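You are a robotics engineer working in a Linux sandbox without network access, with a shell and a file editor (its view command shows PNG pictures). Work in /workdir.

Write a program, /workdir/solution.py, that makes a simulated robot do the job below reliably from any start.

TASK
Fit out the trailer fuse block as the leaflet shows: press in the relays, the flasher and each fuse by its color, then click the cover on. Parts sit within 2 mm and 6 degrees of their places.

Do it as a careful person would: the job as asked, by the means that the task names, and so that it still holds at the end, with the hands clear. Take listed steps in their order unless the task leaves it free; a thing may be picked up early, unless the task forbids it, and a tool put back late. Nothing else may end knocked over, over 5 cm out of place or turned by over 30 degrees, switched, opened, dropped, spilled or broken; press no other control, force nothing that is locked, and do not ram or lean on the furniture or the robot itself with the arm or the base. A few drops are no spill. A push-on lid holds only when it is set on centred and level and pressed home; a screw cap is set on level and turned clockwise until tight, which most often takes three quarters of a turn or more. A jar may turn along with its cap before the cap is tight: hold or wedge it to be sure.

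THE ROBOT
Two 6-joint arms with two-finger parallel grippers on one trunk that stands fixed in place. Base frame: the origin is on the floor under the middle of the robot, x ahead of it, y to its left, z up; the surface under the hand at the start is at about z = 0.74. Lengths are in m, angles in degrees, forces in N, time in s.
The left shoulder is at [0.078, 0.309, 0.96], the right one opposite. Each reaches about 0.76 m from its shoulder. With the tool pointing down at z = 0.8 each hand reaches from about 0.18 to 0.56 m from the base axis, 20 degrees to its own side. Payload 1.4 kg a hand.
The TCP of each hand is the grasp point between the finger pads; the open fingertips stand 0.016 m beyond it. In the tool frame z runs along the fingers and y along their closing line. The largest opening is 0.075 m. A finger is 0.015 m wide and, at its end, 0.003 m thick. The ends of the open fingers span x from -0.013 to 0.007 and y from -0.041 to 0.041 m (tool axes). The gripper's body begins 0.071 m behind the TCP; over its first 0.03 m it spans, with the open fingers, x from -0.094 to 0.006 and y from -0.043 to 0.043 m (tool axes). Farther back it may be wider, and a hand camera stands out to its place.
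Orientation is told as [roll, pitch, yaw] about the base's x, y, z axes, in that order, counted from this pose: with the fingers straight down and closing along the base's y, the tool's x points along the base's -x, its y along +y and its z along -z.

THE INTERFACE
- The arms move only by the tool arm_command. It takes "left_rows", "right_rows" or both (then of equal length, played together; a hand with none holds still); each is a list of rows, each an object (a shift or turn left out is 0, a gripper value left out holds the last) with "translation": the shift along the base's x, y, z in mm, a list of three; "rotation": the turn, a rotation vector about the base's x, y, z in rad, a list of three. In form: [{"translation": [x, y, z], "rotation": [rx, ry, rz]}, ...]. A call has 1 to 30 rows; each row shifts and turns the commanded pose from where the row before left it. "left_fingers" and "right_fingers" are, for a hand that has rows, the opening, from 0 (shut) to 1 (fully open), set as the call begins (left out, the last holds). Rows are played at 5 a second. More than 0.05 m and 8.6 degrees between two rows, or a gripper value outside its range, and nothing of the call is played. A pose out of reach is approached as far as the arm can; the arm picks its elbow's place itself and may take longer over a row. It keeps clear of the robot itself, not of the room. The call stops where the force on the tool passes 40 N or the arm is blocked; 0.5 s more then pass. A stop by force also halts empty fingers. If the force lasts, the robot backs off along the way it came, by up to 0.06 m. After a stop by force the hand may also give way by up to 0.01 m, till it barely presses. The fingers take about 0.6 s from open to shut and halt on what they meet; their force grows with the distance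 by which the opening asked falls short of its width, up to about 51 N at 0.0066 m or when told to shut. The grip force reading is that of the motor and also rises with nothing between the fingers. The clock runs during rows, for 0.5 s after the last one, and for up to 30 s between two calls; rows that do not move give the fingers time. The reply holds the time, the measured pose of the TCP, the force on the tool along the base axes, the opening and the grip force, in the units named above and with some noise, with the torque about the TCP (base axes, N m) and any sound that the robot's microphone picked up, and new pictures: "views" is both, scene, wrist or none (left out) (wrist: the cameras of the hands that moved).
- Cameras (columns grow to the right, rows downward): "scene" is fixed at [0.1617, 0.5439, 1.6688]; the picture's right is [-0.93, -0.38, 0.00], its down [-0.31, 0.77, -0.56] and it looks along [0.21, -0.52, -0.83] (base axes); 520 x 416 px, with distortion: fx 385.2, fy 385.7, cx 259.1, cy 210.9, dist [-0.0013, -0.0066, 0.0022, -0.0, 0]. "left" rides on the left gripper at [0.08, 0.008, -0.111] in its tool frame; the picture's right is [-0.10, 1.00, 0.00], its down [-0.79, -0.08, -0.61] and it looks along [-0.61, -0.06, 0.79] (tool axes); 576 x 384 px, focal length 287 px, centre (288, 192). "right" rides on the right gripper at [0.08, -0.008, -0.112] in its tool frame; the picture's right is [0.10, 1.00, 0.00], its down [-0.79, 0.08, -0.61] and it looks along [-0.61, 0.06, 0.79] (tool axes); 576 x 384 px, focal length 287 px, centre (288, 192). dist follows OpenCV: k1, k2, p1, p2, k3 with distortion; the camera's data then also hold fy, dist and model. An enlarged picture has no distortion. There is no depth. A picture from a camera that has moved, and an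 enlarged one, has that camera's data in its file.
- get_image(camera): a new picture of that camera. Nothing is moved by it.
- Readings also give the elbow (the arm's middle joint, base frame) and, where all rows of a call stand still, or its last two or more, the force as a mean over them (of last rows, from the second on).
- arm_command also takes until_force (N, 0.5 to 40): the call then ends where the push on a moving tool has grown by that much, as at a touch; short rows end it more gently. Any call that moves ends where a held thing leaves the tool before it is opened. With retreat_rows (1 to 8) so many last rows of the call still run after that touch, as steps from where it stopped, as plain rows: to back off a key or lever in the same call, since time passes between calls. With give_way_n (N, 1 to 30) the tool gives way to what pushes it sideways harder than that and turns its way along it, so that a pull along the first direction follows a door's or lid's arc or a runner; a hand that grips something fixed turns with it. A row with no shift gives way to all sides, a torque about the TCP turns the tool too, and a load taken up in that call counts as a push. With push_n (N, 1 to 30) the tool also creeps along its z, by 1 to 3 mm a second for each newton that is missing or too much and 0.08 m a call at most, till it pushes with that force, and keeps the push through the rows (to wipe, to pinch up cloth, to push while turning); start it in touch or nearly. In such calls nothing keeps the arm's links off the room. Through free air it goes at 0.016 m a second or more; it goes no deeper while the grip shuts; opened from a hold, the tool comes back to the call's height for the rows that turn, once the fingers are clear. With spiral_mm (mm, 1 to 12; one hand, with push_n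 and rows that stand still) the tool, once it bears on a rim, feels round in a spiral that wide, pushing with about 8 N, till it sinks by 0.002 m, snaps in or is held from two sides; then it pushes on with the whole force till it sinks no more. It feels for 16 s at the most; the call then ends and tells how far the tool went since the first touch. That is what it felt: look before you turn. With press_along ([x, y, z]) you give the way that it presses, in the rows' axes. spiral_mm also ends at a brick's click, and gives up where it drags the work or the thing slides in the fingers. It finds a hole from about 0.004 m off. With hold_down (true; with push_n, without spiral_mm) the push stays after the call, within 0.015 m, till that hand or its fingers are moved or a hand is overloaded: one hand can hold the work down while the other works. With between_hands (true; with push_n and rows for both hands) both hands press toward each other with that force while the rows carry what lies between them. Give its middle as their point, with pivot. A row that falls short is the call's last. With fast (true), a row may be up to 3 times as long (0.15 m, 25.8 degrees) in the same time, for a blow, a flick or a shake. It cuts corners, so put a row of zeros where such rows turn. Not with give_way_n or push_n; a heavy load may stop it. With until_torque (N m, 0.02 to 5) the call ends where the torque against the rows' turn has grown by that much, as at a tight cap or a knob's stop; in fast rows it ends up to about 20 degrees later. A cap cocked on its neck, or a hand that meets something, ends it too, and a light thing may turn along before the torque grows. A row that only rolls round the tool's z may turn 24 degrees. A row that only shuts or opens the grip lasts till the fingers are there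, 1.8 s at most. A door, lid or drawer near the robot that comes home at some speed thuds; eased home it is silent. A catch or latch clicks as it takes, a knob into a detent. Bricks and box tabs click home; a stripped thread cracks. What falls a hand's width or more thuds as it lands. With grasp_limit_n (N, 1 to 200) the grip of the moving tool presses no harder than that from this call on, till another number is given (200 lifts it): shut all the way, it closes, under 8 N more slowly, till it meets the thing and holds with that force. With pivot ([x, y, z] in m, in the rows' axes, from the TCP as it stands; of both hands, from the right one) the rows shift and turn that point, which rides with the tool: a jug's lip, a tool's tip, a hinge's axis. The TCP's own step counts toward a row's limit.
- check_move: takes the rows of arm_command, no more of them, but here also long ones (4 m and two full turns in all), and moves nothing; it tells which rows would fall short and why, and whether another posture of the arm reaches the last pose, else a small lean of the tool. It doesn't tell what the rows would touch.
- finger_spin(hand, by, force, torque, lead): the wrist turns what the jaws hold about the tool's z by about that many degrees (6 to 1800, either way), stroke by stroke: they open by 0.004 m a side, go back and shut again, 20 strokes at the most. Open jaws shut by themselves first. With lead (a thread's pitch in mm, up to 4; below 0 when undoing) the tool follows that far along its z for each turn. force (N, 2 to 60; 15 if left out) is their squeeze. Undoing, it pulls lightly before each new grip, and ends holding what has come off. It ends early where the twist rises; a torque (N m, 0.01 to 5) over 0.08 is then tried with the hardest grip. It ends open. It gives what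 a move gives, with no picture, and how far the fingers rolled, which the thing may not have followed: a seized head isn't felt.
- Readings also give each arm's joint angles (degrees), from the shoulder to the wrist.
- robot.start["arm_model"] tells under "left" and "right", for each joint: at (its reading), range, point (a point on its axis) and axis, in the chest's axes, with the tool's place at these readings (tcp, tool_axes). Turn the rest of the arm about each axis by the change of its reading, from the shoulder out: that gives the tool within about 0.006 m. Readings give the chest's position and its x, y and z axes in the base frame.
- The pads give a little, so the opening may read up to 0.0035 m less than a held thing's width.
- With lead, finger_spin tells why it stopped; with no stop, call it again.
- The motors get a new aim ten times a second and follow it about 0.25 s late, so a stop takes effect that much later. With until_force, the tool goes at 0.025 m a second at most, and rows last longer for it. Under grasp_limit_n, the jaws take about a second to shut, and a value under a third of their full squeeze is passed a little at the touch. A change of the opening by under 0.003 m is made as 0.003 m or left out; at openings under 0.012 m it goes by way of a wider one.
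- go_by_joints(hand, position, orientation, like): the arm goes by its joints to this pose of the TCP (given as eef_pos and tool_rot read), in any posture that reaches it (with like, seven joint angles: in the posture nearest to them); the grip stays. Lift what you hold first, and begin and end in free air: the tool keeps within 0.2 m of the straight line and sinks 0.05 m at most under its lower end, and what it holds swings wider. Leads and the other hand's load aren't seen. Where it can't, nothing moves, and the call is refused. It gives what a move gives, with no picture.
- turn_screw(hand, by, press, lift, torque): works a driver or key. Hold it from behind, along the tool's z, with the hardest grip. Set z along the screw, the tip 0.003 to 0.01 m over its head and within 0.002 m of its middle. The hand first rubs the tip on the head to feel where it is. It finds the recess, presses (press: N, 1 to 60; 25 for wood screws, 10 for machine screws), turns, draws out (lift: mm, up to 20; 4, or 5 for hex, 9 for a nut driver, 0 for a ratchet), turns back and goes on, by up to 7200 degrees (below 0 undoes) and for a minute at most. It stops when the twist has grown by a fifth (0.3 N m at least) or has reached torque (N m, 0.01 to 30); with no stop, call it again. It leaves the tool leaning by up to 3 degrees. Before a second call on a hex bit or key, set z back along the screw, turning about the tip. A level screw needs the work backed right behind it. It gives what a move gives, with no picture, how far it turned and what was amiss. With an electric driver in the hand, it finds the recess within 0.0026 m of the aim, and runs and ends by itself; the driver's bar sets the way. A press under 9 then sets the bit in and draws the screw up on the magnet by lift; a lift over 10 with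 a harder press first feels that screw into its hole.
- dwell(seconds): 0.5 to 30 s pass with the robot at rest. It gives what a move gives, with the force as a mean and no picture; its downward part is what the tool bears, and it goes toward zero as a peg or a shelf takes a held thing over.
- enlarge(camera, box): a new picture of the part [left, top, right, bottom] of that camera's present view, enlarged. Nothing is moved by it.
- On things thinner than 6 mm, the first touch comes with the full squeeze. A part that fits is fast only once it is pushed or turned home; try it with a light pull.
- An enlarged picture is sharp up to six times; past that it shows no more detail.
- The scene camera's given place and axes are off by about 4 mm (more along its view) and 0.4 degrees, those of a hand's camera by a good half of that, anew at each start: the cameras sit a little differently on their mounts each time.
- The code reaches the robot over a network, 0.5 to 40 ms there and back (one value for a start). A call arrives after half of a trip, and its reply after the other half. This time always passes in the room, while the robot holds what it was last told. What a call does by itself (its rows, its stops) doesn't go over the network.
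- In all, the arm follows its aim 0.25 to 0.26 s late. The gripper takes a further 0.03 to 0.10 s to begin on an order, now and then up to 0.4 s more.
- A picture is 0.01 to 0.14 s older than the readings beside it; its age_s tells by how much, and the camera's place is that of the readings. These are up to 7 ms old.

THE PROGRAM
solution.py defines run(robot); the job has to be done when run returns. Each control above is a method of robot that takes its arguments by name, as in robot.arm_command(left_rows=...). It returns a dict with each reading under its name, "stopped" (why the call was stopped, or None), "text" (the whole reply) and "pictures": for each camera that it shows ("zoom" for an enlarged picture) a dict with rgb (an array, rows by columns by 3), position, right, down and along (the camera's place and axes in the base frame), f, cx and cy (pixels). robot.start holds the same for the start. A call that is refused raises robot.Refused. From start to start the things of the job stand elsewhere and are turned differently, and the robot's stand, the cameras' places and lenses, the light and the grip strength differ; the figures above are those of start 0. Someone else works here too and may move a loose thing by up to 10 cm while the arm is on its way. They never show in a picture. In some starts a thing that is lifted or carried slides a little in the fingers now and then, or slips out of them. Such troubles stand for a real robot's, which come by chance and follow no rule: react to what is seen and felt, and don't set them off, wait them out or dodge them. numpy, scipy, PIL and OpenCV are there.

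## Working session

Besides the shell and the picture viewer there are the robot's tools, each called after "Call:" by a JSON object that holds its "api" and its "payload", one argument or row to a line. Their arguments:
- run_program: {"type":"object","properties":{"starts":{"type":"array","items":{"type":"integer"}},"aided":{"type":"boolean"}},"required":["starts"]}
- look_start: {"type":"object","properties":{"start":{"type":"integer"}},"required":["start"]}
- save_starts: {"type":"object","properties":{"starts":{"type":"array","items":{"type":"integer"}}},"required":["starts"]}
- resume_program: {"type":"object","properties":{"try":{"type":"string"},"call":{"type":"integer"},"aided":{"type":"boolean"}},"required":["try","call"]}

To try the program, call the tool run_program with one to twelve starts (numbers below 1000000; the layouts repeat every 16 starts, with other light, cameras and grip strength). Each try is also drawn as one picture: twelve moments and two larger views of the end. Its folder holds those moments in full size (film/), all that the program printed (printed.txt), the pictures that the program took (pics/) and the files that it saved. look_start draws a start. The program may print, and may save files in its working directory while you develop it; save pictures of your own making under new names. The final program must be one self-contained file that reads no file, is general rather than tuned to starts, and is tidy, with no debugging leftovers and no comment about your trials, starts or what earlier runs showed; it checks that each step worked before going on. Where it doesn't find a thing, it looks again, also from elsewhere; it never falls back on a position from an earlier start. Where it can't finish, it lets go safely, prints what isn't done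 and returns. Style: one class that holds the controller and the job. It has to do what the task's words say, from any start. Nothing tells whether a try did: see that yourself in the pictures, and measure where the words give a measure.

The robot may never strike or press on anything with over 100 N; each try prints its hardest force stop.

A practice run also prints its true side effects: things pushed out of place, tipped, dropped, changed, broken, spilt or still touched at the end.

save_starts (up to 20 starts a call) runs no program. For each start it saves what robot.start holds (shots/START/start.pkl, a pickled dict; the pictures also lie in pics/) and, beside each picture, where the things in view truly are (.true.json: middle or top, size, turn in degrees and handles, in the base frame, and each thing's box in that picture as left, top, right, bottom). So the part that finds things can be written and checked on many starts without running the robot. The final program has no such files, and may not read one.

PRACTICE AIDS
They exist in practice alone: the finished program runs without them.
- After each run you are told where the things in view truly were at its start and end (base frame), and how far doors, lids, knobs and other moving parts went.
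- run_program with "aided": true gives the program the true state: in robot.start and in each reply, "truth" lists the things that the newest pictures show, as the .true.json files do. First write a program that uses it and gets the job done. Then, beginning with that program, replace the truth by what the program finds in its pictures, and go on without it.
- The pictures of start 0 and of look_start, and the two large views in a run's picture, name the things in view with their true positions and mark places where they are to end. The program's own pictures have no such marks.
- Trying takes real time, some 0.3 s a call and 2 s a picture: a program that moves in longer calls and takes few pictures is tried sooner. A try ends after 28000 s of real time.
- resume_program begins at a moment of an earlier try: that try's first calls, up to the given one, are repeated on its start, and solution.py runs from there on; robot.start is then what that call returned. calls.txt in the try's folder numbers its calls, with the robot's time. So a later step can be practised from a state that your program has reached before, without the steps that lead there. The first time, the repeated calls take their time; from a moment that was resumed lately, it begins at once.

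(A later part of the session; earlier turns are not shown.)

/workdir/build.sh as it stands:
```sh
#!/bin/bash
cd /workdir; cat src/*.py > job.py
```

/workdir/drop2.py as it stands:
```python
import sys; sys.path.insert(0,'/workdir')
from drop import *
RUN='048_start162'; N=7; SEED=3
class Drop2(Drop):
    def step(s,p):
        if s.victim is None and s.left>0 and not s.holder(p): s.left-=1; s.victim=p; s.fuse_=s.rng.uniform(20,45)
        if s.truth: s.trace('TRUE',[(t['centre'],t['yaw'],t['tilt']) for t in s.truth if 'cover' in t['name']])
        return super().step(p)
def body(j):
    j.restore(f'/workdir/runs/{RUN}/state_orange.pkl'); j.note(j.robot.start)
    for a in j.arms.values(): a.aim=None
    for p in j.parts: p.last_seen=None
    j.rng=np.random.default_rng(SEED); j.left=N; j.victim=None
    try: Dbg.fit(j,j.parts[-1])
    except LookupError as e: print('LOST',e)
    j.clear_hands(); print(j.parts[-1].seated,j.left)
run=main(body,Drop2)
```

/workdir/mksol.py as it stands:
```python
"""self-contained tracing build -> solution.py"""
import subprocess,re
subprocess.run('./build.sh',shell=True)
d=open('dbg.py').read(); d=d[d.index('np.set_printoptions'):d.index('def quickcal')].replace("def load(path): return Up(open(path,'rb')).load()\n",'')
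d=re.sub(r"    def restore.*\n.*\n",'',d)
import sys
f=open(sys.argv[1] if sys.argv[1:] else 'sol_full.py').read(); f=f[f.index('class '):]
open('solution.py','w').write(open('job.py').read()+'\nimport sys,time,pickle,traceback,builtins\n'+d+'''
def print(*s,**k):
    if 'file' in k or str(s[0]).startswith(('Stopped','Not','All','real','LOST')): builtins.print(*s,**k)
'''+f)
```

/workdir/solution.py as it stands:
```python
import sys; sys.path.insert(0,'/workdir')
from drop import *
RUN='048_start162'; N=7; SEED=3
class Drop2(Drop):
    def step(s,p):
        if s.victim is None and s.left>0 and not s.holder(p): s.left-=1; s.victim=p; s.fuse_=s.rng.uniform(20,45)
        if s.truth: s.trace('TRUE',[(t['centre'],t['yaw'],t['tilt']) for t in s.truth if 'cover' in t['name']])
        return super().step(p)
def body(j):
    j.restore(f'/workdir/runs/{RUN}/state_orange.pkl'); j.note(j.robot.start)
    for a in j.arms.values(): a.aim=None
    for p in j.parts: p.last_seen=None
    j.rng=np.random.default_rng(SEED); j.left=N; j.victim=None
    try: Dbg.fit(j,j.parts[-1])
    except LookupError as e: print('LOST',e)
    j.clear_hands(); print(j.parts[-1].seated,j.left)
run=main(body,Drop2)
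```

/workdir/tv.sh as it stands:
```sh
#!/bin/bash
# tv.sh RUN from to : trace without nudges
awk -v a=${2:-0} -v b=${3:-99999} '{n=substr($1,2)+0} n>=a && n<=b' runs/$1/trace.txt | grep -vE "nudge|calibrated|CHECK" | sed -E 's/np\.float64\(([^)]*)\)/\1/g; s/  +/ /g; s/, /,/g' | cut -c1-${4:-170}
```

```bash
cd /workdir && ./tv.sh 052_start162 0 999 100 | grep -E "DROP|fallen|SETB|TRUE|heard|entered" | grep -v "slipped\|barred" | uniq -f2 | cut -d' ' -f1,3- | head -70; ./tv.sh 051_start157 125 188 130 | grep -E "entered|hold|seat|block|push" | head -24
```

```text
#0 TRUE [([0.478,-0.345,0.776],-45.0,0)]
#14 TRUE [([0.475,-0.345,0.818],-45.0,1)]
#18 DROP cover right ['follow','travel','press_in','step'] [543.9,-111.4,939.6] gap 0.0
#18 TRUE [([0.562,-0.149,0.813],-74.0,19)]
#25 fallen [0.38,0.42,0.36] [550.6,-80.9,787.2,-1.6,-1.5,-0.1]
#56 fallen [0.59,0.63,0.64,0.44,0.58,0.5] [554.4,-138.5,786.2,15.6,10.3,17.2]
#71 TRUE [([0.558,-0.15,0.85],-74.0,19)]
#105 TRUE [([0.553,-0.083,0.812],-87.0,2)]
#113 fallen [0.61,0.55,0.59] [553.6,-78.1,785.5,1.9,6.2,2.1]
#135 SETBACK cover it is wedged fast
#135 TRUE [([0.55,-0.08,0.801],-90.0,0)]
#139 SETBACK cover it isn't where it was seen
#139 TRUE [([0.55,-0.08,0.801],-90.0,0)]
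#147 fallen [0.61,0.76,0.65] [541.2,-76.1,783.8,4.0,-9.0,1.9]
#162 TRUE [([0.54,-0.084,0.832],-90.0,3)]
#219 TRUE [([0.55,-0.08,0.801],-90.0,0)]
#227 fallen [0.66,0.73,0.6,0.58] [537.9,-75.4,787.3,3.2,-8.0,1.6]
#245 TRUE [([0.54,-0.085,0.832],-90.0,3)]
#279 TRUE [([0.55,-0.08,0.801],-90.0,0)]
#287 fallen [0.63,0.57,0.59] [547.9,-76.7,777.8,0.5,0.4,-0.3]
#300 TRUE [([0.545,-0.083,0.835],-90.0,2)]
#334 TRUE [([0.532,-0.084,0.818],-86.0,17)]
#342 fallen [0.46,0.69,0.56] [545.7,-79.7,772.2,-0.3,-6.2,-0.2]
#359 TRUE [([0.533,-0.083,0.839],-90.0,4)]
#387 TRUE [([0.537,-0.096,0.811],-90.0,8)]
#396 fallen [0.48,0.63,0.73] [545.1,-81.1,767.4,0.7,-8.8,0.4]
#400 SETBACK cover it isn't where it was seen
#400 TRUE [([0.537,-0.08,0.805],-90.0,7)]
#409 fallen [0.49,0.72,0.53] [540.1,-76.0,780.0,-0.4,-6.3,-0.4]
#422 TRUE [([0.53,-0.084,0.838],-90.0,5)]
#456 TRUE [([0.537,-0.08,0.805],-90.0,7)]
#464 fallen [0.49,0.61,0.75,0.51] [546.1,-81.3,766.7,0.9,-9.1,-0.0]
#468 SETBACK cover it isn't where it was seen
#499 TRUE [([0.537,-0.08,0.805],-90.0,7)]
#507 fallen [0.62,0.5] [538.9,-75.5,778.1,1.3,-4.4,0.4]
#521 TRUE [([0.534,-0.081,0.842],-90.0,6)]
#542 entered? [-1.7 3.9 -1.2]
#563 entered? [ 1.5 1.3 -0.4]
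#578 entered? [-0.5 -0. -9.6]
#579 ['heard: snap']
#126 t964.8 hold right (0.7,[-0.3,0.2,15.6,0.1,-0.1,-0.4]) (0.7,[-0.3,0.2,15.6,0.1,-0.1,-0.4])
#126 t964.8 seating [inf 0.2] [0. 0.074]
#128 t966.5 seat [1.0,-0.3,2.3,0.2,-0.2,0.1]
#129 t966.5 hold right (0.54,[-0.3,-1.3,15.7,-0.7,-0.1,-0.4]) (0.54,[-0.3,-1.4,15.7,-0.8,-0.0,-0.4])
#138 t974.7 seat [-0.7,0.8,-4.4,0.2,0.3,0.1]
#141 t976.5 seat [1.1,0.6,3.5,0.1,-0.3,-0.1]
#144 t978.2 seat [-1.5,-1.3,0.9,-0.3,0.3,0.1]
#147 t980.0 seat [1.5,0.8,-1.4,0.2,-0.3,-0.2]
#151 t983.5 push 4 0.0 [1.9 0.6 7.5] 0.0 False
#152 t984.4 push 7 0.0 [-0.4 0. 10.2] 0.0 False
#153 t984.4 seat [-1.8,0.2,-3.4,-0.2,0.3,0.0]
```

```bash
cd /workdir && rm -rf runs/05[012]_*/pics; cp -r src src_052; python3 mksol.py
```

```text
(no output)
```

Call:
{"api": "run_program", "payload": {
  "starts": [163,164,165,166],
  "aided": true
}}

```text
start 163: the program ran to its end; ended at 955 s after 841 calls; force stops 0; side effects: none; picture: runs/053_start163/film.png
truly, at the start (base frame, m): maxi fuse middle [0.382, -0.115, 0.744], turned -8.0 degrees; maxi fuse middle [0.257, 0.098, 0.744], turned 33.0 degrees; maxi fuse middle [0.254, -0.113, 0.744], turned -154.0 degrees; maxi fuse middle [0.315, -0.021, 0.763], turned -90.0 degrees; maxi fuse middle [0.235, -0.041, 0.744], turned -65.0 degrees; maxi fuse middle [0.289, -0.264, 0.744], turned -60.0 degrees; cube relay middle [0.37, 0.074, 0.754], turned -163.0 degrees; cube relay middle [0.383, 0.012, 0.754], turned 22.0 degrees; flasher can middle [0.479, -0.034, 0.755], turned -22.0 degrees; fuse cover middle [0.364, -0.535, 0.776], turned 104.0 degrees; fuse leaflet middle [0.665, -0.033, 0.873], turned -96.0 degrees
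truly, at the end (base frame, m): maxi fuse middle [0.427, -0.195, 0.781], turned 90.0 degrees; maxi fuse middle [0.427, -0.229, 0.781], turned 90.0 degrees; maxi fuse middle [0.427, -0.263, 0.781], turned 90.0 degrees; maxi fuse middle [0.427, -0.297, 0.781], turned -90.0 degrees; maxi fuse middle [0.427, -0.331, 0.781], turned 90.0 degrees; maxi fuse middle [0.427, -0.365, 0.781], turned 90.0 degrees; cube relay middle [0.475, -0.345, 0.784], turned -91.0 degrees; cube relay middle [0.475, -0.215, 0.784], turned -90.0 degrees; flasher can middle [0.475, -0.28, 0.786], turned 89.0 degrees; fuse cover middle [0.45, -0.28, 0.8], turned 90.0 degrees
All parts are pressed in and the cover is on.
real 1113 s

start 164: the program ran to its end; ended at 1019 s after 934 calls; force stops 0; side effects: none; picture: runs/053_start164/film.png
truly, at the start (base frame, m): maxi fuse middle [0.373, 0.107, 0.744], turned -95.0 degrees; maxi fuse middle [0.238, 0.266, 0.744], turned -180.0 degrees; maxi fuse middle [0.255, 0.054, 0.744], turned -159.0 degrees; maxi fuse middle [0.26, 0.118, 0.744], turned -106.0 degrees; maxi fuse middle [0.373, 0.22, 0.744], turned 110.0 degrees; maxi fuse middle [0.314, -0.063, 0.744], turned -28.0 degrees; cube relay middle [0.547, 0.243, 0.754], turned 91.0 degrees; cube relay middle [0.513, 0.177, 0.754], turned -100.0 degrees; flasher can middle [0.507, 0.09, 0.755], turned 75.0 degrees; fuse cover middle [0.392, -0.409, 0.776], turned -113.0 degrees; fuse leaflet middle [0.681, 0.178, 0.873], turned -89.0 degrees; motor leaflet middle [0.666, -0.3, 0.873], turned 90.0 degrees
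truly, at the end (base frame, m): maxi fuse middle [0.427, 0.005, 0.781], turned 90.0 degrees; maxi fuse middle [0.426, -0.029, 0.781], turned 90.0 degrees; maxi fuse middle [0.426, -0.063, 0.781], turned 90.0 degrees; maxi fuse middle [0.427, -0.097, 0.781], turned 90.0 degrees; maxi fuse middle [0.427, -0.131, 0.781], turned 90.0 degrees; maxi fuse middle [0.426, -0.165, 0.781], turned 90.0 degrees; cube relay middle [0.475, -0.015, 0.784], turned -90.0 degrees; cube relay middle [0.475, -0.145, 0.784], turned -90.0 degrees; flasher can middle [0.475, -0.08, 0.786], turned 92.0 degrees; fuse cover middle [0.45, -0.08, 0.8], turned -90.0 degrees; motor leaflet middle [0.666, -0.3, 0.873], turned 90.0 degrees; fuse leaflet middle [0.681, 0.178, 0.873], turned -89.0 degrees
All parts are pressed in and the cover is on.
real 1199 s

start 165: the program ran to its end; ended at 1006 s after 874 calls; force stops 0; side effects: none; picture: runs/053_start165/film.png
truly, at the start (base frame, m): maxi fuse middle [0.289, 0.106, 0.744], turned 0.0 degrees; maxi fuse middle [0.365, 0.227, 0.744], turned -142.0 degrees; maxi fuse middle [0.384, -0.112, 0.744], turned 73.0 degrees; maxi fuse middle [0.428, 0.125, 0.744], turned -14.0 degrees; maxi fuse middle [0.305, 0.205, 0.744], turned -102.0 degrees; maxi fuse middle [0.383, 0.005, 0.763], turned -85.0 degrees; cube relay middle [0.469, 0.228, 0.754], turned -165.0 degrees; cube relay middle [0.584, 0.11, 0.754], turned -156.0 degrees; flasher can middle [0.533, 0.024, 0.755], turned -105.0 degrees; fuse cover middle [0.422, -0.45, 0.776], turned -18.0 degrees
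truly, at the end (base frame, m): maxi fuse middle [0.477, -0.095, 0.781], turned 90.0 degrees; maxi fuse middle [0.477, -0.129, 0.781], turned 90.0 degrees; maxi fuse middle [0.477, -0.163, 0.781], turned 90.0 degrees; maxi fuse middle [0.477, -0.197, 0.781], turned 90.0 degrees; maxi fuse middle [0.477, -0.231, 0.781], turned 90.0 degrees; maxi fuse middle [0.477, -0.265, 0.781], turned -90.0 degrees; cube relay middle [0.525, -0.115, 0.784], turned -90.0 degrees; cube relay middle [0.525, -0.245, 0.784], turned -90.0 degrees; flasher can middle [0.525, -0.18, 0.786], turned -93.0 degrees; fuse cover middle [0.5, -0.18, 0.8], turned 90.0 degrees
All parts are pressed in and the cover is on.
real 1176 s

start 166: the program ran to its end; ended at 869 s after 750 calls; force stops 0; side effects: none; picture: runs/053_start166/film.png
truly, at the start (base frame, m): maxi fuse middle [0.256, 0.015, 0.744], turned 32.0 degrees; maxi fuse middle [0.395, 0.22, 0.744], turned -98.0 degrees; maxi fuse middle [0.346, -0.189, 0.744], turned 37.0 degrees; maxi fuse middle [0.247, -0.064, 0.744], turned 19.0 degrees; maxi fuse middle [0.357, 0.106, 0.744], turned 170.0 degrees; maxi fuse middle [0.356, -0.106, 0.744], turned -32.0 degrees; cube relay middle [0.5, 0.148, 0.754], turned 126.0 degrees; cube relay middle [0.435, 0.085, 0.765], turned -90.0 degrees; flasher can middle [0.495, 0.039, 0.755], turned 156.0 degrees; fuse cover middle [0.372, -0.413, 0.776], turned -2.0 degrees
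truly, at the end (base frame, m): maxi fuse middle [0.427, -0.095, 0.781], turned 90.0 degrees; maxi fuse middle [0.427, -0.129, 0.781], turned 90.0 degrees; maxi fuse middle [0.427, -0.163, 0.781], turned -90.0 degrees; maxi fuse middle [0.427, -0.197, 0.781], turned 90.0 degrees; maxi fuse middle [0.427, -0.231, 0.781], turned 90.0 degrees; maxi fuse middle [0.427, -0.265, 0.781], turned 90.0 degrees; cube relay middle [0.475, -0.115, 0.784], turned -90.0 degrees; cube relay middle [0.475, -0.245, 0.784], turned -90.0 degrees; flasher can middle [0.475, -0.18, 0.786], turned 90.0 degrees; fuse cover middle [0.45, -0.18, 0.8], turned 90.0 degrees; motor leaflet middle [0.666, -0.4, 0.873], turned 90.0 degrees; fuse leaflet middle [0.651, 0.074, 0.873], turned -88.0 degrees
All parts are pressed in and the cover is on.
real 1054 s
```

```bash
cd /workdir && ls && cat final.py | head -60 && du -sh runs
```

```text
__pycache__
build.sh
cal.pkl
covers.pkl
dbg.py
dev.py
drop.py
drop2.py
e1.py
early.py
ed.py
err.py
fallen.pkl
final.py
final_034.py
final_solution.py
job.py
kin.py
mksol.py
mock.py
mont.py
moved.py
o1.txt
o2.txt
ov.py
ov2.py
pics
runs
shots
show.py
sm.py
sol_full.py
solution.py
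src
src_018
src_023
src_031
src_038
src_048
src_052
start0
t1.py
t10.py
t11.py
t12.py
t13.py
t14.py
t15.py
t16.py
t17.py
t18.py
t19.py
t2.py
t20.py
t21.py
t22.py
t23.py
t24.py
t25.py
t26.py
t27.py
t28.py
t29.py
t3.py
t30.py
t31.py
t32.py
t33.py
t34.py
t35.py
t36.py
t37.py
t38.py
t39.py
t4.py
t40.py
t41.py
t42.py
t43.py
t44.py
t45.py
t46.py
t47.py
t48.py
t49.py
t5.py
t50.py
t51.py
t52.py
t53.py
t54.py
t55.py
t56.py
t57.py
t58.py
t59.py
t6.py
t60.py
t61.py
t62.py
t63.py
t64.py
t65.py
t66.py
t67.py
t68.py
t69.py
t7.py
t70.py
t8.py
t9.py
tr.py
tv.sh
v
vis.py
"""job.py -> final_solution.py without tracing"""
import ast,re,subprocess
subprocess.run('./build.sh',shell=True)
src=open('job.py').read(); lines=src.split('\n'); tree=ast.parse(src); drop=set()
for n in ast.walk(tree):
    if isinstance(n,ast.Expr) and isinstance(n.value,ast.Call) and getattr(n.value.func,'attr','')=='trace':
        drop|=set(range(n.lineno,n.end_lineno+1))
    if isinstance(n,ast.FunctionDef) and n.name=='trace': drop|=set(range(n.lineno-1,n.end_lineno+1))
out='\n'.join(l for k,l in enumerate(lines,1) if k not in drop and '# trace' not in l)
out=out.replace(', names=names.round()','')
out=re.sub(r'\n{4,}','\n\n\n',out)
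out=re.sub(r'\n+(\n# -{20,})',r'\n\n\1',out)
out=re.sub(r'\n+(\n    # -{20,})',r'\n\1',out)
out=out.rstrip()+'\n\n\ndef run(robot):\n    FuseBlockJob(robot).run()\n'
assert 'trace' not in out and 'mm(' not in out, [l for l in out.split('\n') if 'trace' in l or 'mm(' in l]
compile(out,'x','exec'); open('final_solution.py','w').write(out); print(len(out.split('\n')),'lines')
5.5G	runs
```

```bash
cd /workdir && rm -rf runs/053_*/pics; df -h /workdir | tail -1; python3 final.py && wc final_solution.py && awk 'length>125' final_solution.py | wc -l && awk 'length>120' final_solution.py | wc -l; sed -n 1,330p final_solution.py
```

```text
/dev/vda        252G  6.8G   75G   9% /
2165 lines
  2164  14698 116804 final_solution.py
12
37
"""Fits out the trailer fuse block: relays, flasher, six fuses and the cover."""
import contextlib
import itertools
from types import SimpleNamespace

import cv2
import numpy as np
from scipy.ndimage import gaussian_filter1d
from scipy.optimize import least_squares
from scipy.spatial import ConvexHull
from scipy.spatial.distance import cdist
from scipy.spatial.transform import Rotation

MM = 0.001
HANDS = ("left", "right")
SIDE = {"left": -1, "right": 1}
TABLE_Z = 0.74


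# ---------------------------------------------------------------- poses

def rot(vector):
    return cv2.Rodrigues(np.asarray(vector, float))[0]


def rotvec(matrix):
    return Rotation.from_matrix(matrix).as_rotvec()


def pose(rotation=None, position=(0, 0, 0)):
    out = np.eye(4)
    out[:3, 3] = position
    if rotation is not None:
        out[:3, :3] = rotation
    return out


def shift(x=0.0, y=0.0, z=0.0):
    return pose(None, (x, y, z))


def turn(axis, degrees):
    return pose(rot(np.eye(3)["xyz".index(axis)] * np.radians(degrees)))


def twist(x):
    return pose(rot(x[3:6]), x[:3])


def untwist(T):
    return np.r_[T[:3, 3], rotvec(T[:3, :3])]


def inv(T):
    return pose(T[:3, :3].T, -T[:3, :3].T @ T[:3, 3])


def at(T, points):
    return np.asarray(points) @ T[:3, :3].T + T[:3, 3]


def unit(v):
    return v / np.maximum(np.linalg.norm(v, axis=-1, keepdims=True), 1e-12)


def angle_between(A, B):
    return np.degrees(np.linalg.norm(rotvec(A[:3, :3].T @ B[:3, :3])))


def between(A, B, t):
    """The pose at the fraction t of the straight way from A to B."""
    return pose(rot(t * rotvec(B[:3, :3] @ A[:3, :3].T)) @ A[:3, :3], A[:3, 3] + t * (B[:3, 3] - A[:3, 3]))


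def yaw_of(T):
    return np.degrees(np.arctan2(T[1, 0], T[0, 0]))


DOWN = pose(np.diag([-1.0, 1.0, -1.0]))


def tool_pose(position, yaw=0.0, lean=0.0):
    """Fingers down, turned by yaw; with a lean they point away from the camera's side."""
    return shift(*position) @ turn("z", yaw) @ turn("y", -lean) @ DOWN


# ---------------------------------------------------------------- the arms

SHOULDER = np.array([0.06, 0.3, 0.96])
LINKS = np.array([[0.02, 0, 0], [0, 0, 0.264], [0.245, 0, 0.06], [0.074, 0, 0], [0, 0, 0], [0.1663, 0, -0.044]])
FLANGE = np.array([[0, 0, 1.0], [0, 1, 0], [-1, 0, 0]])
LOWEST = np.array([-148, -88, 20, -88, 2, -118.0])
HIGHEST = np.array([173, 118, 175, 88, 178, 118.0])
FRICTION = np.array([0.5, 0.3, 0.55, 0.9, 0.8, 0.7])       # degrees by which a joint trails its aim
DRAG = np.array([0, 0.1, 0.12, 0.45, 0.45, 0.45])          # and more degrees per N m of weight
STIFFNESS = np.array([80, 80, 80, 10, 10, 10.0])           # N m / rad
PLAY = np.array([0.12, 0, 0, 0.2, 0.2, 0.2])               # usual degrees of backlash, to each side
SAG = np.array([0, 0.05, 0.07, 0.35, 0.35, 0])             # degrees per N m of weight
MASSES = np.array([1.4, 1.0, 0.45, 0.4, 0.6])
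WIDEST = 0.075


def chain(hand, q):
    """The tool's pose, and a point and the direction of each joint's axis."""
    s = SIDE[hand]
    axes = np.array([[0, 0, s], [0, 1, 0], [0, 1, 0], [0, 1, 0], [0, 0, -s], [s, 0, 0]], float)
    R, p = np.eye(3), SHOULDER * [1, -s, 1]
    points, directions = [], []
    for axis, angle, link in zip(axes, np.radians(q - np.array([0, 0, 90, 0, 90, 0])), LINKS):
        points.append(p)
        directions.append(R @ axis)
        R = R @ rot(axis * angle)
        p = p + R @ link
    return pose(R @ FLANGE, p), np.array(points), np.array(directions)


def forward(hand, q):
    return chain(hand, q)[0]


def jacobian(hand, q, point=None):
    T, points, axes = chain(hand, q)
    return np.vstack([np.cross(axes, (T[:3, 3] if point is None else point) - points).T, axes.T])


def inverse(hand, T):
    """Joint angles for one pose or for a stack of poses; NaN where the arm is too short."""
    s = SIDE[hand]
    R = T[..., :3, :3]
    wrist = T[..., :3, 3] - LINKS[5, 0] * R[..., 2] + LINKS[5, 2] * R[..., 0] - SHOULDER * [1, -s, 1]
    swing = np.arctan2(wrist[..., 1], wrist[..., 0])
    M = R @ FLANGE.T
    ahead = np.cos(swing)[..., None] * M[..., 0, :] + np.sin(swing)[..., None] * M[..., 1, :]
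    aside = np.cos(swing)[..., None] * M[..., 1, :] - np.sin(swing)[..., None] * M[..., 0, :]
    pitch = np.arctan2(-M[..., 2, 0], ahead[..., 0])
    x = np.hypot(wrist[..., 0], wrist[..., 1]) - LINKS[0, 0] - LINKS[3, 0] * np.cos(pitch)
    z = wrist[..., 2] + LINKS[3, 0] * np.sin(pitch)
    upper, fore = LINKS[1, 2], np.linalg.norm(LINKS[2])
    with np.errstate(invalid="ignore"):
        bend = np.arccos((x * x + z * z - upper ** 2 - fore ** 2) / (2 * upper * fore))
    lift = np.arctan2(x, z) - np.arctan2(fore * np.sin(bend), upper + fore * np.cos(bend))
    elbow = bend + np.arctan2(LINKS[2, 2], LINKS[2, 0])
    return np.degrees(np.stack([s * swing, lift, elbow, pitch - lift - elbow + np.pi / 2,
                                np.pi / 2 - s * np.arcsin(np.clip(aside[..., 0], -1, 1)),
                                s * np.arctan2(-aside[..., 2], aside[..., 1])], -1))


def joint_room(q):
    """Degrees that are left to the nearest joint limit."""
    return np.nan_to_num(np.minimum(q - LOWEST, HIGHEST - q).min(-1), nan=-99.0)


def weight_on(hand, q):
    """The torque of the arm's weight on each joint."""
    T, points, axes = chain(hand, q)
    centres = np.vstack([(points[1:4] + points[2:5]) / 2, points[4] + np.outer([0.03, 0.08], T[:3, 2])])
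    weights = np.outer(MASSES, [0, 0, -9.81])
    return np.array([axes[j] @ np.cross(centres - points[j], weights)[max(j - 1, 0):].sum(0) for j in range(6)])


def give(hand, q, trend):
    """The degrees by which the links sag, and where in its backlash (-1 to 1) each of them rests."""
    load = weight_on(hand, q)
    return SAG * load, np.clip(load / 0.1 - trend, -1, 1)


def nominal_mount(hand):
    s = SIDE[hand]
    u, _, v = np.linalg.svd(np.array([[0.0976 * s, 0.9952, 0], [-0.787, 0.077 * s, -0.6122],
                                      [-0.6092, 0.06 * s, 0.7907]]).T)
    return pose(u @ v, [0.0794, -0.00775 * s, -0.112])


# ---------------------------------------------------------------- pictures

PICTURE, FOCAL = np.array([576, 384]), 287.0


def pixels(view, points):
    """Where points, given in the camera's frame, lie in its picture."""
    return points[..., :2] / np.maximum(points[..., 2:], 1e-4) * view.f + view.centre


def project(view, points):
    return pixels(view, at(inv(view.camera), points))


def rays(view, uv):
    flat = (np.asarray(uv, float) - view.centre) / view.f
    return np.concatenate([flat, np.ones(flat.shape[:-1] + (1,))], -1) @ view.camera[:3, :3].T


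def on_plane(view, uv, z):
    ray, eye = rays(view, uv), view.camera[:3, 3]
    return eye + ray * ((z - eye[2]) / np.minimum(ray[..., 2], -1e-3))[..., None]


def sample(image, uv):
    flat = np.asarray(uv, np.float32).reshape(-1, 2)
    count = len(flat)
    flat = np.vstack([flat, np.zeros((-count % 256 or 256, 2), np.float32)]).reshape(-1, 256, 2)
    out = cv2.remap(image, flat, None, cv2.INTER_LINEAR, borderMode=cv2.BORDER_REPLICATE)
    return out.reshape((-1,) + image.shape[2:])[:count].reshape(np.shape(uv)[:-1] + image.shape[2:])


def in_picture(view, uv, margin=0):
    return ((uv >= margin) & (uv <= np.array(view.rgb.shape[1::-1]) - 1 - margin)).all(-1)


def peak_place(values, index):
    """The position of each row's peak at index, to a fraction of a step."""
    rows = np.arange(len(values))
    before, top, after = (values[rows, index + k] for k in (-1, 0, 1))
    return index + np.clip(0.5 * (before - after) / np.minimum(before - 2 * top + after, -1e-6), -1, 1)


# ---------------------------------------------------------------- the block
# Its frame lies in the middle of its top: x from the labels to the relays, y to the left.

BLOCK_HEIGHT = 0.037
FUSE_ROW, RELAY_ROW = -22.0, 26.2
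FUSE_PITCH, RELAY_SPACING = 34.0, 64.9
LABELS = np.array([[-44.55, (2.5 - i) * FUSE_PITCH, 0] for i in range(6)]) * MM


def block_marks():
    """Points on the rims of the labels (bright) and the slots (dark), with their outward normals."""
    marks = [(x / MM, y / MM, 4.14, 15.13, 1) for x, y, _ in LABELS]
    marks += [(FUSE_ROW + dx, y / MM, 5.15, 1.7, -1) for _, y, _ in LABELS for dx in (-8.15, 8.15)]
    for side in (-1, 1):
        y = side * RELAY_SPACING
        marks += [(RELAY_ROW + dx, y + dy, 4.25, 1.65, -1) for dx, dy in ((-1, -8.4), (-1, 8.4), (-7, 0))]
        marks += [(RELAY_ROW + 8, y, 1.65, 4.25, -1), (RELAY_ROW, side * 6.0, 4.25, 1.65, -1)]
    rows = []
    for x, y, a, b, shade in marks:
        along_x, along_y = (3, 8) if shade > 0 else (3, 1) if a > b else (1, 3)
        for s in (-1, 1):
            rows += [(x + s * a, y + 0.9 * b * ((2 * k + 1) / along_y - 1), 0, s, 0, 0, shade) for k in range(along_y)]
            rows += [(x + 0.9 * a * ((2 * k + 1) / along_x - 1), y + s * b, 0, 0, s, 0, shade) for k in range(along_x)]
    rows = np.array(rows)
    return SimpleNamespace(points=rows[:, :3] * MM, normals=rows[:, 3:6], bright=rows[:, 6] > 0)


MARKS = block_marks()


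def fit_block(view, T, visible=slice(None), tilt=0.1):
    """Refines the block's pose T in the camera's frame; also gives its information matrix and support."""
    image = cv2.GaussianBlur(view.rgb.astype(np.float32), (0, 0), 0.6)
    light, blue = image.mean(2), 2 * image[..., 2] - 1.1 * image[..., 0]
    points, normals, bright = MARKS.points[visible], MARKS.normals[visible], MARKS.bright[visible]
    tangents = np.cross(normals, [0, 0, 1.0])
    start = T
    for reach in np.array([4, 3, 2, 1, 1]) * MM:
        steps = np.linspace(-1, 1, 41) * (reach + 0.8 * MM)
        probes = (points[:, None, None] + normals[:, None, None] * steps[:, None, None]
                  + tangents[:, None, None] * np.array([[-0.7], [0], [0.7]]) * MM)
        uv = pixels(view, at(T, probes))
        profile = np.where(bright[:, None], -sample(light, uv).mean(2), sample(blue, uv).mean(2))
        width = max(0.3 * MM, reach / 6) / (steps[1] - steps[0])
        slope = gaussian_filter1d(profile, width, axis=1, order=1, mode="nearest") * width * 2.5
        best = np.clip((slope * np.exp(-0.35 * (steps / reach) ** 2)).argmax(1), 1, 39)
        ok = (in_picture(view, uv, 1).all((1, 2)) & (best > 1) & (best < 39)
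              & (slope[np.arange(len(best)), best] > np.where(bright, 20, 10)))
        if ok.sum() < 30:
            return None
        found = points + normals * (steps[0] + peak_place(slope, best) * (steps[1] - steps[0]))[:, None]
        planes = unit(np.cross(at(T, found[ok]), tangents[ok] @ T[:3, :3].T))
        swell = np.zeros(2)
        for k in range(6):
            local = planes @ T[:3, :3]
            grow = (local * normals[ok]).sum(1)[:, None] * np.c_[bright[ok], ~bright[ok]]
            miss = (at(T, points[ok]) * planes).sum(1) + grow @ swell
            J = np.c_[local, np.cross(points[ok], local), grow]
            weight = 1 / (1 + (miss / (reach * (0.5 if k < 2 else 0.25))) ** 2) ** 2 / (0.3 * MM) ** 2
            prior = 1 / np.array([0.02] * 3 + [tilt] * 3 + [0.1 * MM] * 2) ** 2
            information = J.T @ (J * weight[:, None]) + np.diag(prior)
            x = -np.linalg.solve(information, J.T @ (weight * miss) + prior * np.r_[untwist(inv(start) @ T), swell])
            T, swell = T @ twist(x), swell + x[6:]
    good = abs(miss) < 0.4 * MM
    return SimpleNamespace(pose=T, spread=np.linalg.inv(information)[:6, :6], support=int(good.sum()),
                           slots=int((good & ~bright[ok]).sum()))


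def find_block(view, guess, span=0.04):
    """Looks for the row of white labels around a guess of the block's pose in the camera's frame."""
    x, y = np.meshgrid(np.arange(-0.06 - span, 0.06 + span, MM), np.arange(-0.11 - span, 0.11 + span, MM),
                       indexing="ij")
    uv = pixels(view, at(guess, np.dstack([x, y, 0 * x])))
    white = cv2.morphologyEx(np.log(sample(view.rgb.min(2).astype(np.float32), uv) + 10),
                             cv2.MORPH_CLOSE, np.ones((7, 1)))
    white = cv2.morphologyEx(white, cv2.MORPH_TOPHAT, np.ones((15, 15)))
    _, _, stats, centres = cv2.connectedComponentsWithStats(((white > 0.45) & in_picture(view, uv)).astype(np.uint8),
                                                            connectivity=4)
    labels = np.array([[x[0, 0] + v * MM, y[0, 0] + u * MM, 0] for (u, v), (_, _, w, h, area) in zip(centres, stats)
                       if 120 < area < 420 and 22 < w < 40 and h < 19])
    row = []
    for first, second in itertools.permutations(labels, 2):
        pitch = second - first
        if 0.029 < np.linalg.norm(pitch) < 0.039 and pitch[1] < -0.026:
            k = np.round((labels - first) @ pitch / (pitch @ pitch))
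            member = ((np.linalg.norm(labels - first - k[:, None] * pitch, axis=1) < 0.003 + 0.002 * abs(k))
                      & (k >= 0) & (k < 6))
            if member.sum() > len(row):
                row = np.c_[labels[member], k[member]]
    if len(row) < 2:
        return None
    seen, index = pixels(view, at(guess, row[:, :3])), row[:, 3].astype(int)
    fits = []
    for first in range(6 - index.max()):
        def miss(x):
            error = pixels(view, at(guess @ twist(x), LABELS[index + first])) - seen
            return np.r_[error.ravel() * 570 / view.f, x / [span, span, 0.008, 0.04, 0.04, 0.1]]
        fits.append(fit_block(view, guess @ twist(least_squares(miss, np.zeros(6), x_scale=0.01).x)))
    return max((fit for fit in fits if fit and fit.support > 120 and fit.slots > 40),
               key=lambda fit: fit.support, default=None)


# ---------------------------------------------------------------- the fingers

FINGERTIPS = np.array([[5.1, -39.25, 16.0], [5.1, 39.25, 16.0]]) * MM


def find_fingertips(views, mount):
    """The pixels of the open fingers' ends: they stay dark while the room behind them changes."""
    image = np.sort([view.rgb.mean(2) for view in views], axis=0)[-2].astype(np.float32)
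    dz, dy = np.meshgrid(np.arange(14, -22, -0.1), np.arange(-14, 14, 0.1), indexing="ij")
    found = []
    for tip in FINGERTIPS:
        uv = pixels(views[0], at(inv(mount), tip + np.dstack([0 * dy, dy, dz]) * MM))
```

```bash
cd /workdir && cat > lint.py <<'E'
import ast,re,sys,collections
src=open('final_solution.py').read(); tree=ast.parse(src)
words=collections.Counter(re.findall(r'[A-Za-z_]\w*',src))
for n in ast.walk(tree):
    if isinstance(n,(ast.FunctionDef,ast.ClassDef)) and words[n.name]<2: print('unused def',n.name)
for n in tree.body:
    if isinstance(n,ast.Assign):
        for t in ast.walk(n.targets[0]):
            if isinstance(t,ast.Name) and words[t.id]<2: print('unused const',t.id)
    if isinstance(n,(ast.Import,ast.ImportFrom)):
        for a in n.names:
            if words[a.asname or a.name]<2: print('unused import',a.name)
for f in ast.walk(tree):
    if isinstance(f,ast.FunctionDef):
        st={x.id for x in ast.walk(f) if isinstance(x,ast.Name) and isinstance(x.ctx,ast.Store)}
        ld={x.id for x in ast.walk(f) if isinstance(x,ast.Name) and isinstance(x.ctx,ast.Load)}
        args={a.arg for a in f.args.args}
        for v in (st|args)-ld-{'_','self'}: print('unused local',f.name,v)
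attrs=collections.Counter((x.attr,type(x.ctx).__name__) for x in ast.walk(tree) if isinstance(x,ast.Attribute))
for (a,c) in attrs:
    if c=='Store' and not attrs.get((a,'Load')): print('attr never read',a)
kw={k.arg for x in ast.walk(tree) if isinstance(x,ast.Call) and getattr(x.func,'id','')=='SimpleNamespace' for k in x.keywords}
for k in kw:
    if k and not attrs.get((k,'Load')): print('field never read',k)
print([n.name for n in ast.walk(tree) if isinstance(n,ast.ClassDef)])
for k,l in enumerate(src.split('\n'),1):
    if len(l)>120: print(k,len(l))
E
python3 lint.py | tr '\n' ';'; echo; grep -n "print(" final_solution.py; grep -n -i "start \|trial\|earlier run\|debug\|TODO" final_solution.py | head
```

```text
unused def __init__;unused local travel spare;unused local lift part;['FuseBlockJob'];409 121;487 121;666 121;741 128;748 126;761 126;799 125;896 124;913 123;914 126;930 126;944 125;948 121;950 127;963 121;1062 122;1079 123;1083 121;1189 121;1261 131;1316 124;1385 127;1483 122;1494 127;1513 123;1523 121;1540 122;1559 121;1637 121;1651 121;1680 124;1719 121;1830 123;1831 134;1846 126;1931 123;1959 132;
2127:                print(f"{part.name}: {setback}")
2157:            print(f"Stopped: {failure}.")
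2160:        print(f"Not fitted: {', '.join(missing)}." if missing else "All parts are pressed in and the cover is on.")
253:    start = T
946:    starts = [start for _, start in matches[:2]]
947:    fit = best_fit(view, part, [(start, T, doubt) for start in starts + [T]])
1839:        arm, start = self.arms[hand], self.tool(hand)
1845:        first, lying = rise(), start @ arm.held
1896:        back, start = planned[:3, 2], planned @ grasps.poses[k]
1950:        fits = [fit_shape(view, FILLING, start, doubt_of(8, 0.8), block, (3, 2, 1.5, 1)) for start in starts]
```

```bash
cd /workdir && for n in 409 487 666 741 748 761 799 896 913 914 930 944 948 950 963 1062 1079 1083 1189 1261 1316 1385 1483 1494 1513 1523 1540 1559 1637 1651 1680 1719 1830 1831 1846 1931 1959; do sed -n "${n}p" final_solution.py | sed "s/^/$n:/"; done; grep -n "def travel" -A14 final_solution.py; grep -n "def lift" -A30 final_solution.py; grep -n "travel(.*spare\|\.lift(" src/*.py
```

```text
409:    return np.array([(*(a + (b - a) * t), 0.05) for a, b in zip(joints[1:4], joints[2:5]) for t in (0.25, 0.5, 0.75, 1)])
487:                rows += [np.r_[a + (b - a) * (k + 0.5) / count, unit(b - a), first, second, index] for k in range(count)]
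666:CHART = np.mgrid[-0.3:0.2:CELL, -0.54:0.54:CELL, 0:1].transpose(1, 2, 3, 0)[:, :, 0] + [0, 0, RACK_HEIGHT - BLOCK_HEIGHT]
741:        return has_hue(seen.hue, seen.saturation, part.colour, 0.45) & (seen.value > (0.75 if part.colour == "orange" else 0.3))
748:    return np.clip((0.65 - (seen.value + 0.03) / (around + 0.03)) / 0.3, 0, 1) * (seen.saturation < 0.4) * (seen.value < 0.65)
761:    score = blurred(signs, 0.04 if part.shape is COVER else 0.009) * np.clip(bench / 0.5, 0.2, 1) ** (part.shape is not COVER)
799:    return lying + [np.eye(4)] * (shape is RELAY or shape is COVER) + [turn("x", 180)] * (shape is RELAY or shape is FLASHER)
896:        rests += [(resting(shape, T, top.top), top, top is TABLE and steady(shape, T) and (T[2, 2] < 0.5 or shape is COVER))
913:        matches = ((score, along_ray(view, shape, T, height)) for score, T in sorted(matches, key=lambda match: -match[0]))
914:        found[usual] += itertools.islice(((score, T) for score, T in matches if may_carry(top, at(T, shape.middle), view.tops)
930:               @ resting(COVER, turn("z", yaw_of(cover.last_seen) + yaw) @ turn("x", roll) @ turn("y", pitch), TABLE_Z + lift)
944:    tilts = [shift(*shape.middle) @ pose(rot(axes[:, 2] * np.sqrt(variances[2]) * k)) @ shift(*-shape.middle) for k in steps]
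948:    angles = (90, 180, 270) if shape is RELAY else [*range(-75, -10, 15), *range(15, 91, 15)] if shape is FLASHER else ()
950:    spun = best_fit(view, part, [((fit.pose if fit else starts[0]) @ spin, T @ spin, in_frame(spin, doubt)) for spin in spins])
963:    """The tool's pose in a part's frame. With no lean it comes from the head; at -90 from a side, camera to the head."""
1062:BLOCKED = 0.008                                                         # a hand that stays so far short has met something
1079:    rows = [("left relay", RELAY, None, RELAY_ROW, RELAY_SPACING), ("right relay", RELAY, None, RELAY_ROW, -RELAY_SPACING),
1083:    return [SimpleNamespace(name=name, shape=shape, colour=colour, seat=shift(x * MM, y * MM), pose=None, last_seen=None,
1189:        """Plays joint aims, one to a row. False if the arm was stopped or fell short; both arms then lose their aims."""
1261:            friction[j] = np.clip(friction[j] + 0.45 * way[j] * (aim - arm.motors - lead)[j], FRICTION[j] - 0.8, FRICTION[j] + 1.2)
1316:        return moved(shift(*self.arms[hand].base), np.vstack([link_balls(hand, links), moved(forward(hand, links), balls)]))
1385:            lying.append(box(shift(*cover.last_seen[:2, 3], TABLE_Z) @ turn("z", yaw_of(cover.last_seen)), (0.14, 0.24, 0.26)))
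1483:        self.racks = find_racks(merged(charts, [np.where(seen.wood, 1, -0.5 * seen.bare) for seen in charts]), self.block)
1494:                fits = [recognise_fallen(view, part) for view in views if unhidden(view, near[None] * [1, 1, 0] + 0.8 * UP)[0]]
1513:        choices = np.array(list(itertools.product(distance + np.arange(4) * 0.05, range(-90, 91, 15), range(-25, 36, 12))))
1523:            ok = (joint_room(self.solve(hand, poses)) > 5) & (arm.load is None) & past_stand(target + way, target - 0.03)
1540:                             for one in self.parts if one is not part and one.pose is not None and one.shape is not COVER]
1559:        return any(np.linalg.norm((point - at(one.pose, one.shape.middle))[:2]) < (0.012 if one.shape is FUSE else 0.024)
1637:        costs += sum(3 * np.exp(-(((poses - failed) * [1, 1, 1, 10]) ** 2).sum((1, 2))) for failed in part.failed_offers)
1651:                        ball_distance(np.vstack([giver, leaving]), moved(grasps.poses[k], hand_balls(grasps.widths[k]))))
1680:                        meetings[k] = self.plan_meeting(part, inv(grasps.poses[k]), grasps.widths[k], seat_costs, offers)[0]
1719:        places = np.array([shift(*point) @ rest for point in self.free_places(part) for rest in rests]).reshape(-1, 4, 4)
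1830:        fit, slid = (track(view, part, expected, with_roll(shape, in_frame(arm.taken, doubt)), reach) for doubt, reach in (
1831:            (doubt_of((1.5, 0.5, 1.5), (0.7, 2, 0.7)), 0.003), (doubt_of((5, 0.6, 5), (1, 8, 1)), 0.007 if block is None else 0.006)))
1846:        rocking = self.solve(hand, np.array([shift(z=HOVER) @ lying @ turn("x", angle) @ inv(arm.held) for angle in ROCKING]))
1931:        view.screens += [(block @ one.seat, planes) for one in self.parts if one.seated for planes in one.shape.planes[:2]]
1959:            seen = self.block_by_marks(self.look("right", at(block, part.seat[:3, 3] * [0.5, 0.85, 1] + [-0.02, 0, 0]), 1.7), block)
1276:    def travel(self, hand, goal, opening=None, beside=False):
1277-        """Goes to a pose by the lowest way that keeps clear of the bench. The other arm makes room, unless beside."""
1278-        other, start, ends = OTHER[hand], self.tool(hand), np.array([self.links(hand), self.solve(hand, goal)])
1279-        balls, boxes = self.loaded_hand(hand, max(self.gap(hand), opening or 0)), [CLUTTER] + self.obstacles()
1280-        if joint_room(ends[1]) < 0:
1281-            return False
1282-
1283-        def apart(path):
1284-            there = self.arm_balls(other, self.links(other), self.loaded_hand(other, self.gap(other)))
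1285-            return min(ball_distance(self.arm_balls(hand, q, balls), there) for q in path)
1286-
1287-        def room_on(path):
1288-            room = clearances(hand, np.array([self.pose_at(hand, q) for q in path]), balls, boxes).min(0)
1289-            return np.r_[room, apart(path) - 0.008 if beside else 1]
1290-
1837:    def lift(self, hand, part, opening):
1838-        """Lifts the gripped part. If it is wedged, rocks it under the pull, and lets go before the fingers slip off."""
1839-        arm, start = self.arms[hand], self.tool(hand)
1840-
1841-        def rise():
1842-            return at(self.tool(hand), TIP)[2] - at(start, TIP)[2]
1843-
1844-        self.withdraw(hand, UP)
1845-        first, lying = rise(), start @ arm.held
1846-        rocking = self.solve(hand, np.array([shift(z=HOVER) @ lying @ turn("x", angle) @ inv(arm.held) for angle in ROCKING]))
1847-        for _ in range(0 if np.isnan(rocking).any() else 8):
1848-            if rise() > min(0.6 * HOVER, first + 0.007) or not self.follow(hand, rocking):
1849-                break
1850-        if rise() > 0.6 * HOVER:
1851-            return
1852-        self.let_go(hand, opening, way_out(start))
1853-        raise Setback("it is wedged fast")
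1854-
1855-    def has_room(self, hand, part, T):
1856-        """Whether the hand, as open as it is, can just get to this pose round the part."""
1857-        room = clearances(hand, T[None], hand_balls(self.gap(hand)), [TABLE] + self.obstacles(but=part))[0]
1858-        return joint_room(self.solve(hand, T)) > 1 and room[0] > 0 and room[1:].min() > -0.0025 - part.daring
1859-
1860-    def pick(self, part):
1861-        """Takes a resting part with the hand and the grasp that suit it best. What fails is shunned from then on."""
1862-        grasps = part.shape.grasps
1863-        for _ in range(4):
1864-            planned = part.pose = settled(part.shape, part.pose, self.tops())
1865-            cost, hand, k, opening = self.plan_pick(part)
1866-            if not np.isfinite(cost):
1867-                part.pose, part.daring = None, min(part.daring + 0.002, 0.008)
src/q_act.py:153:                    return self.lift(hand, part, opening)
```

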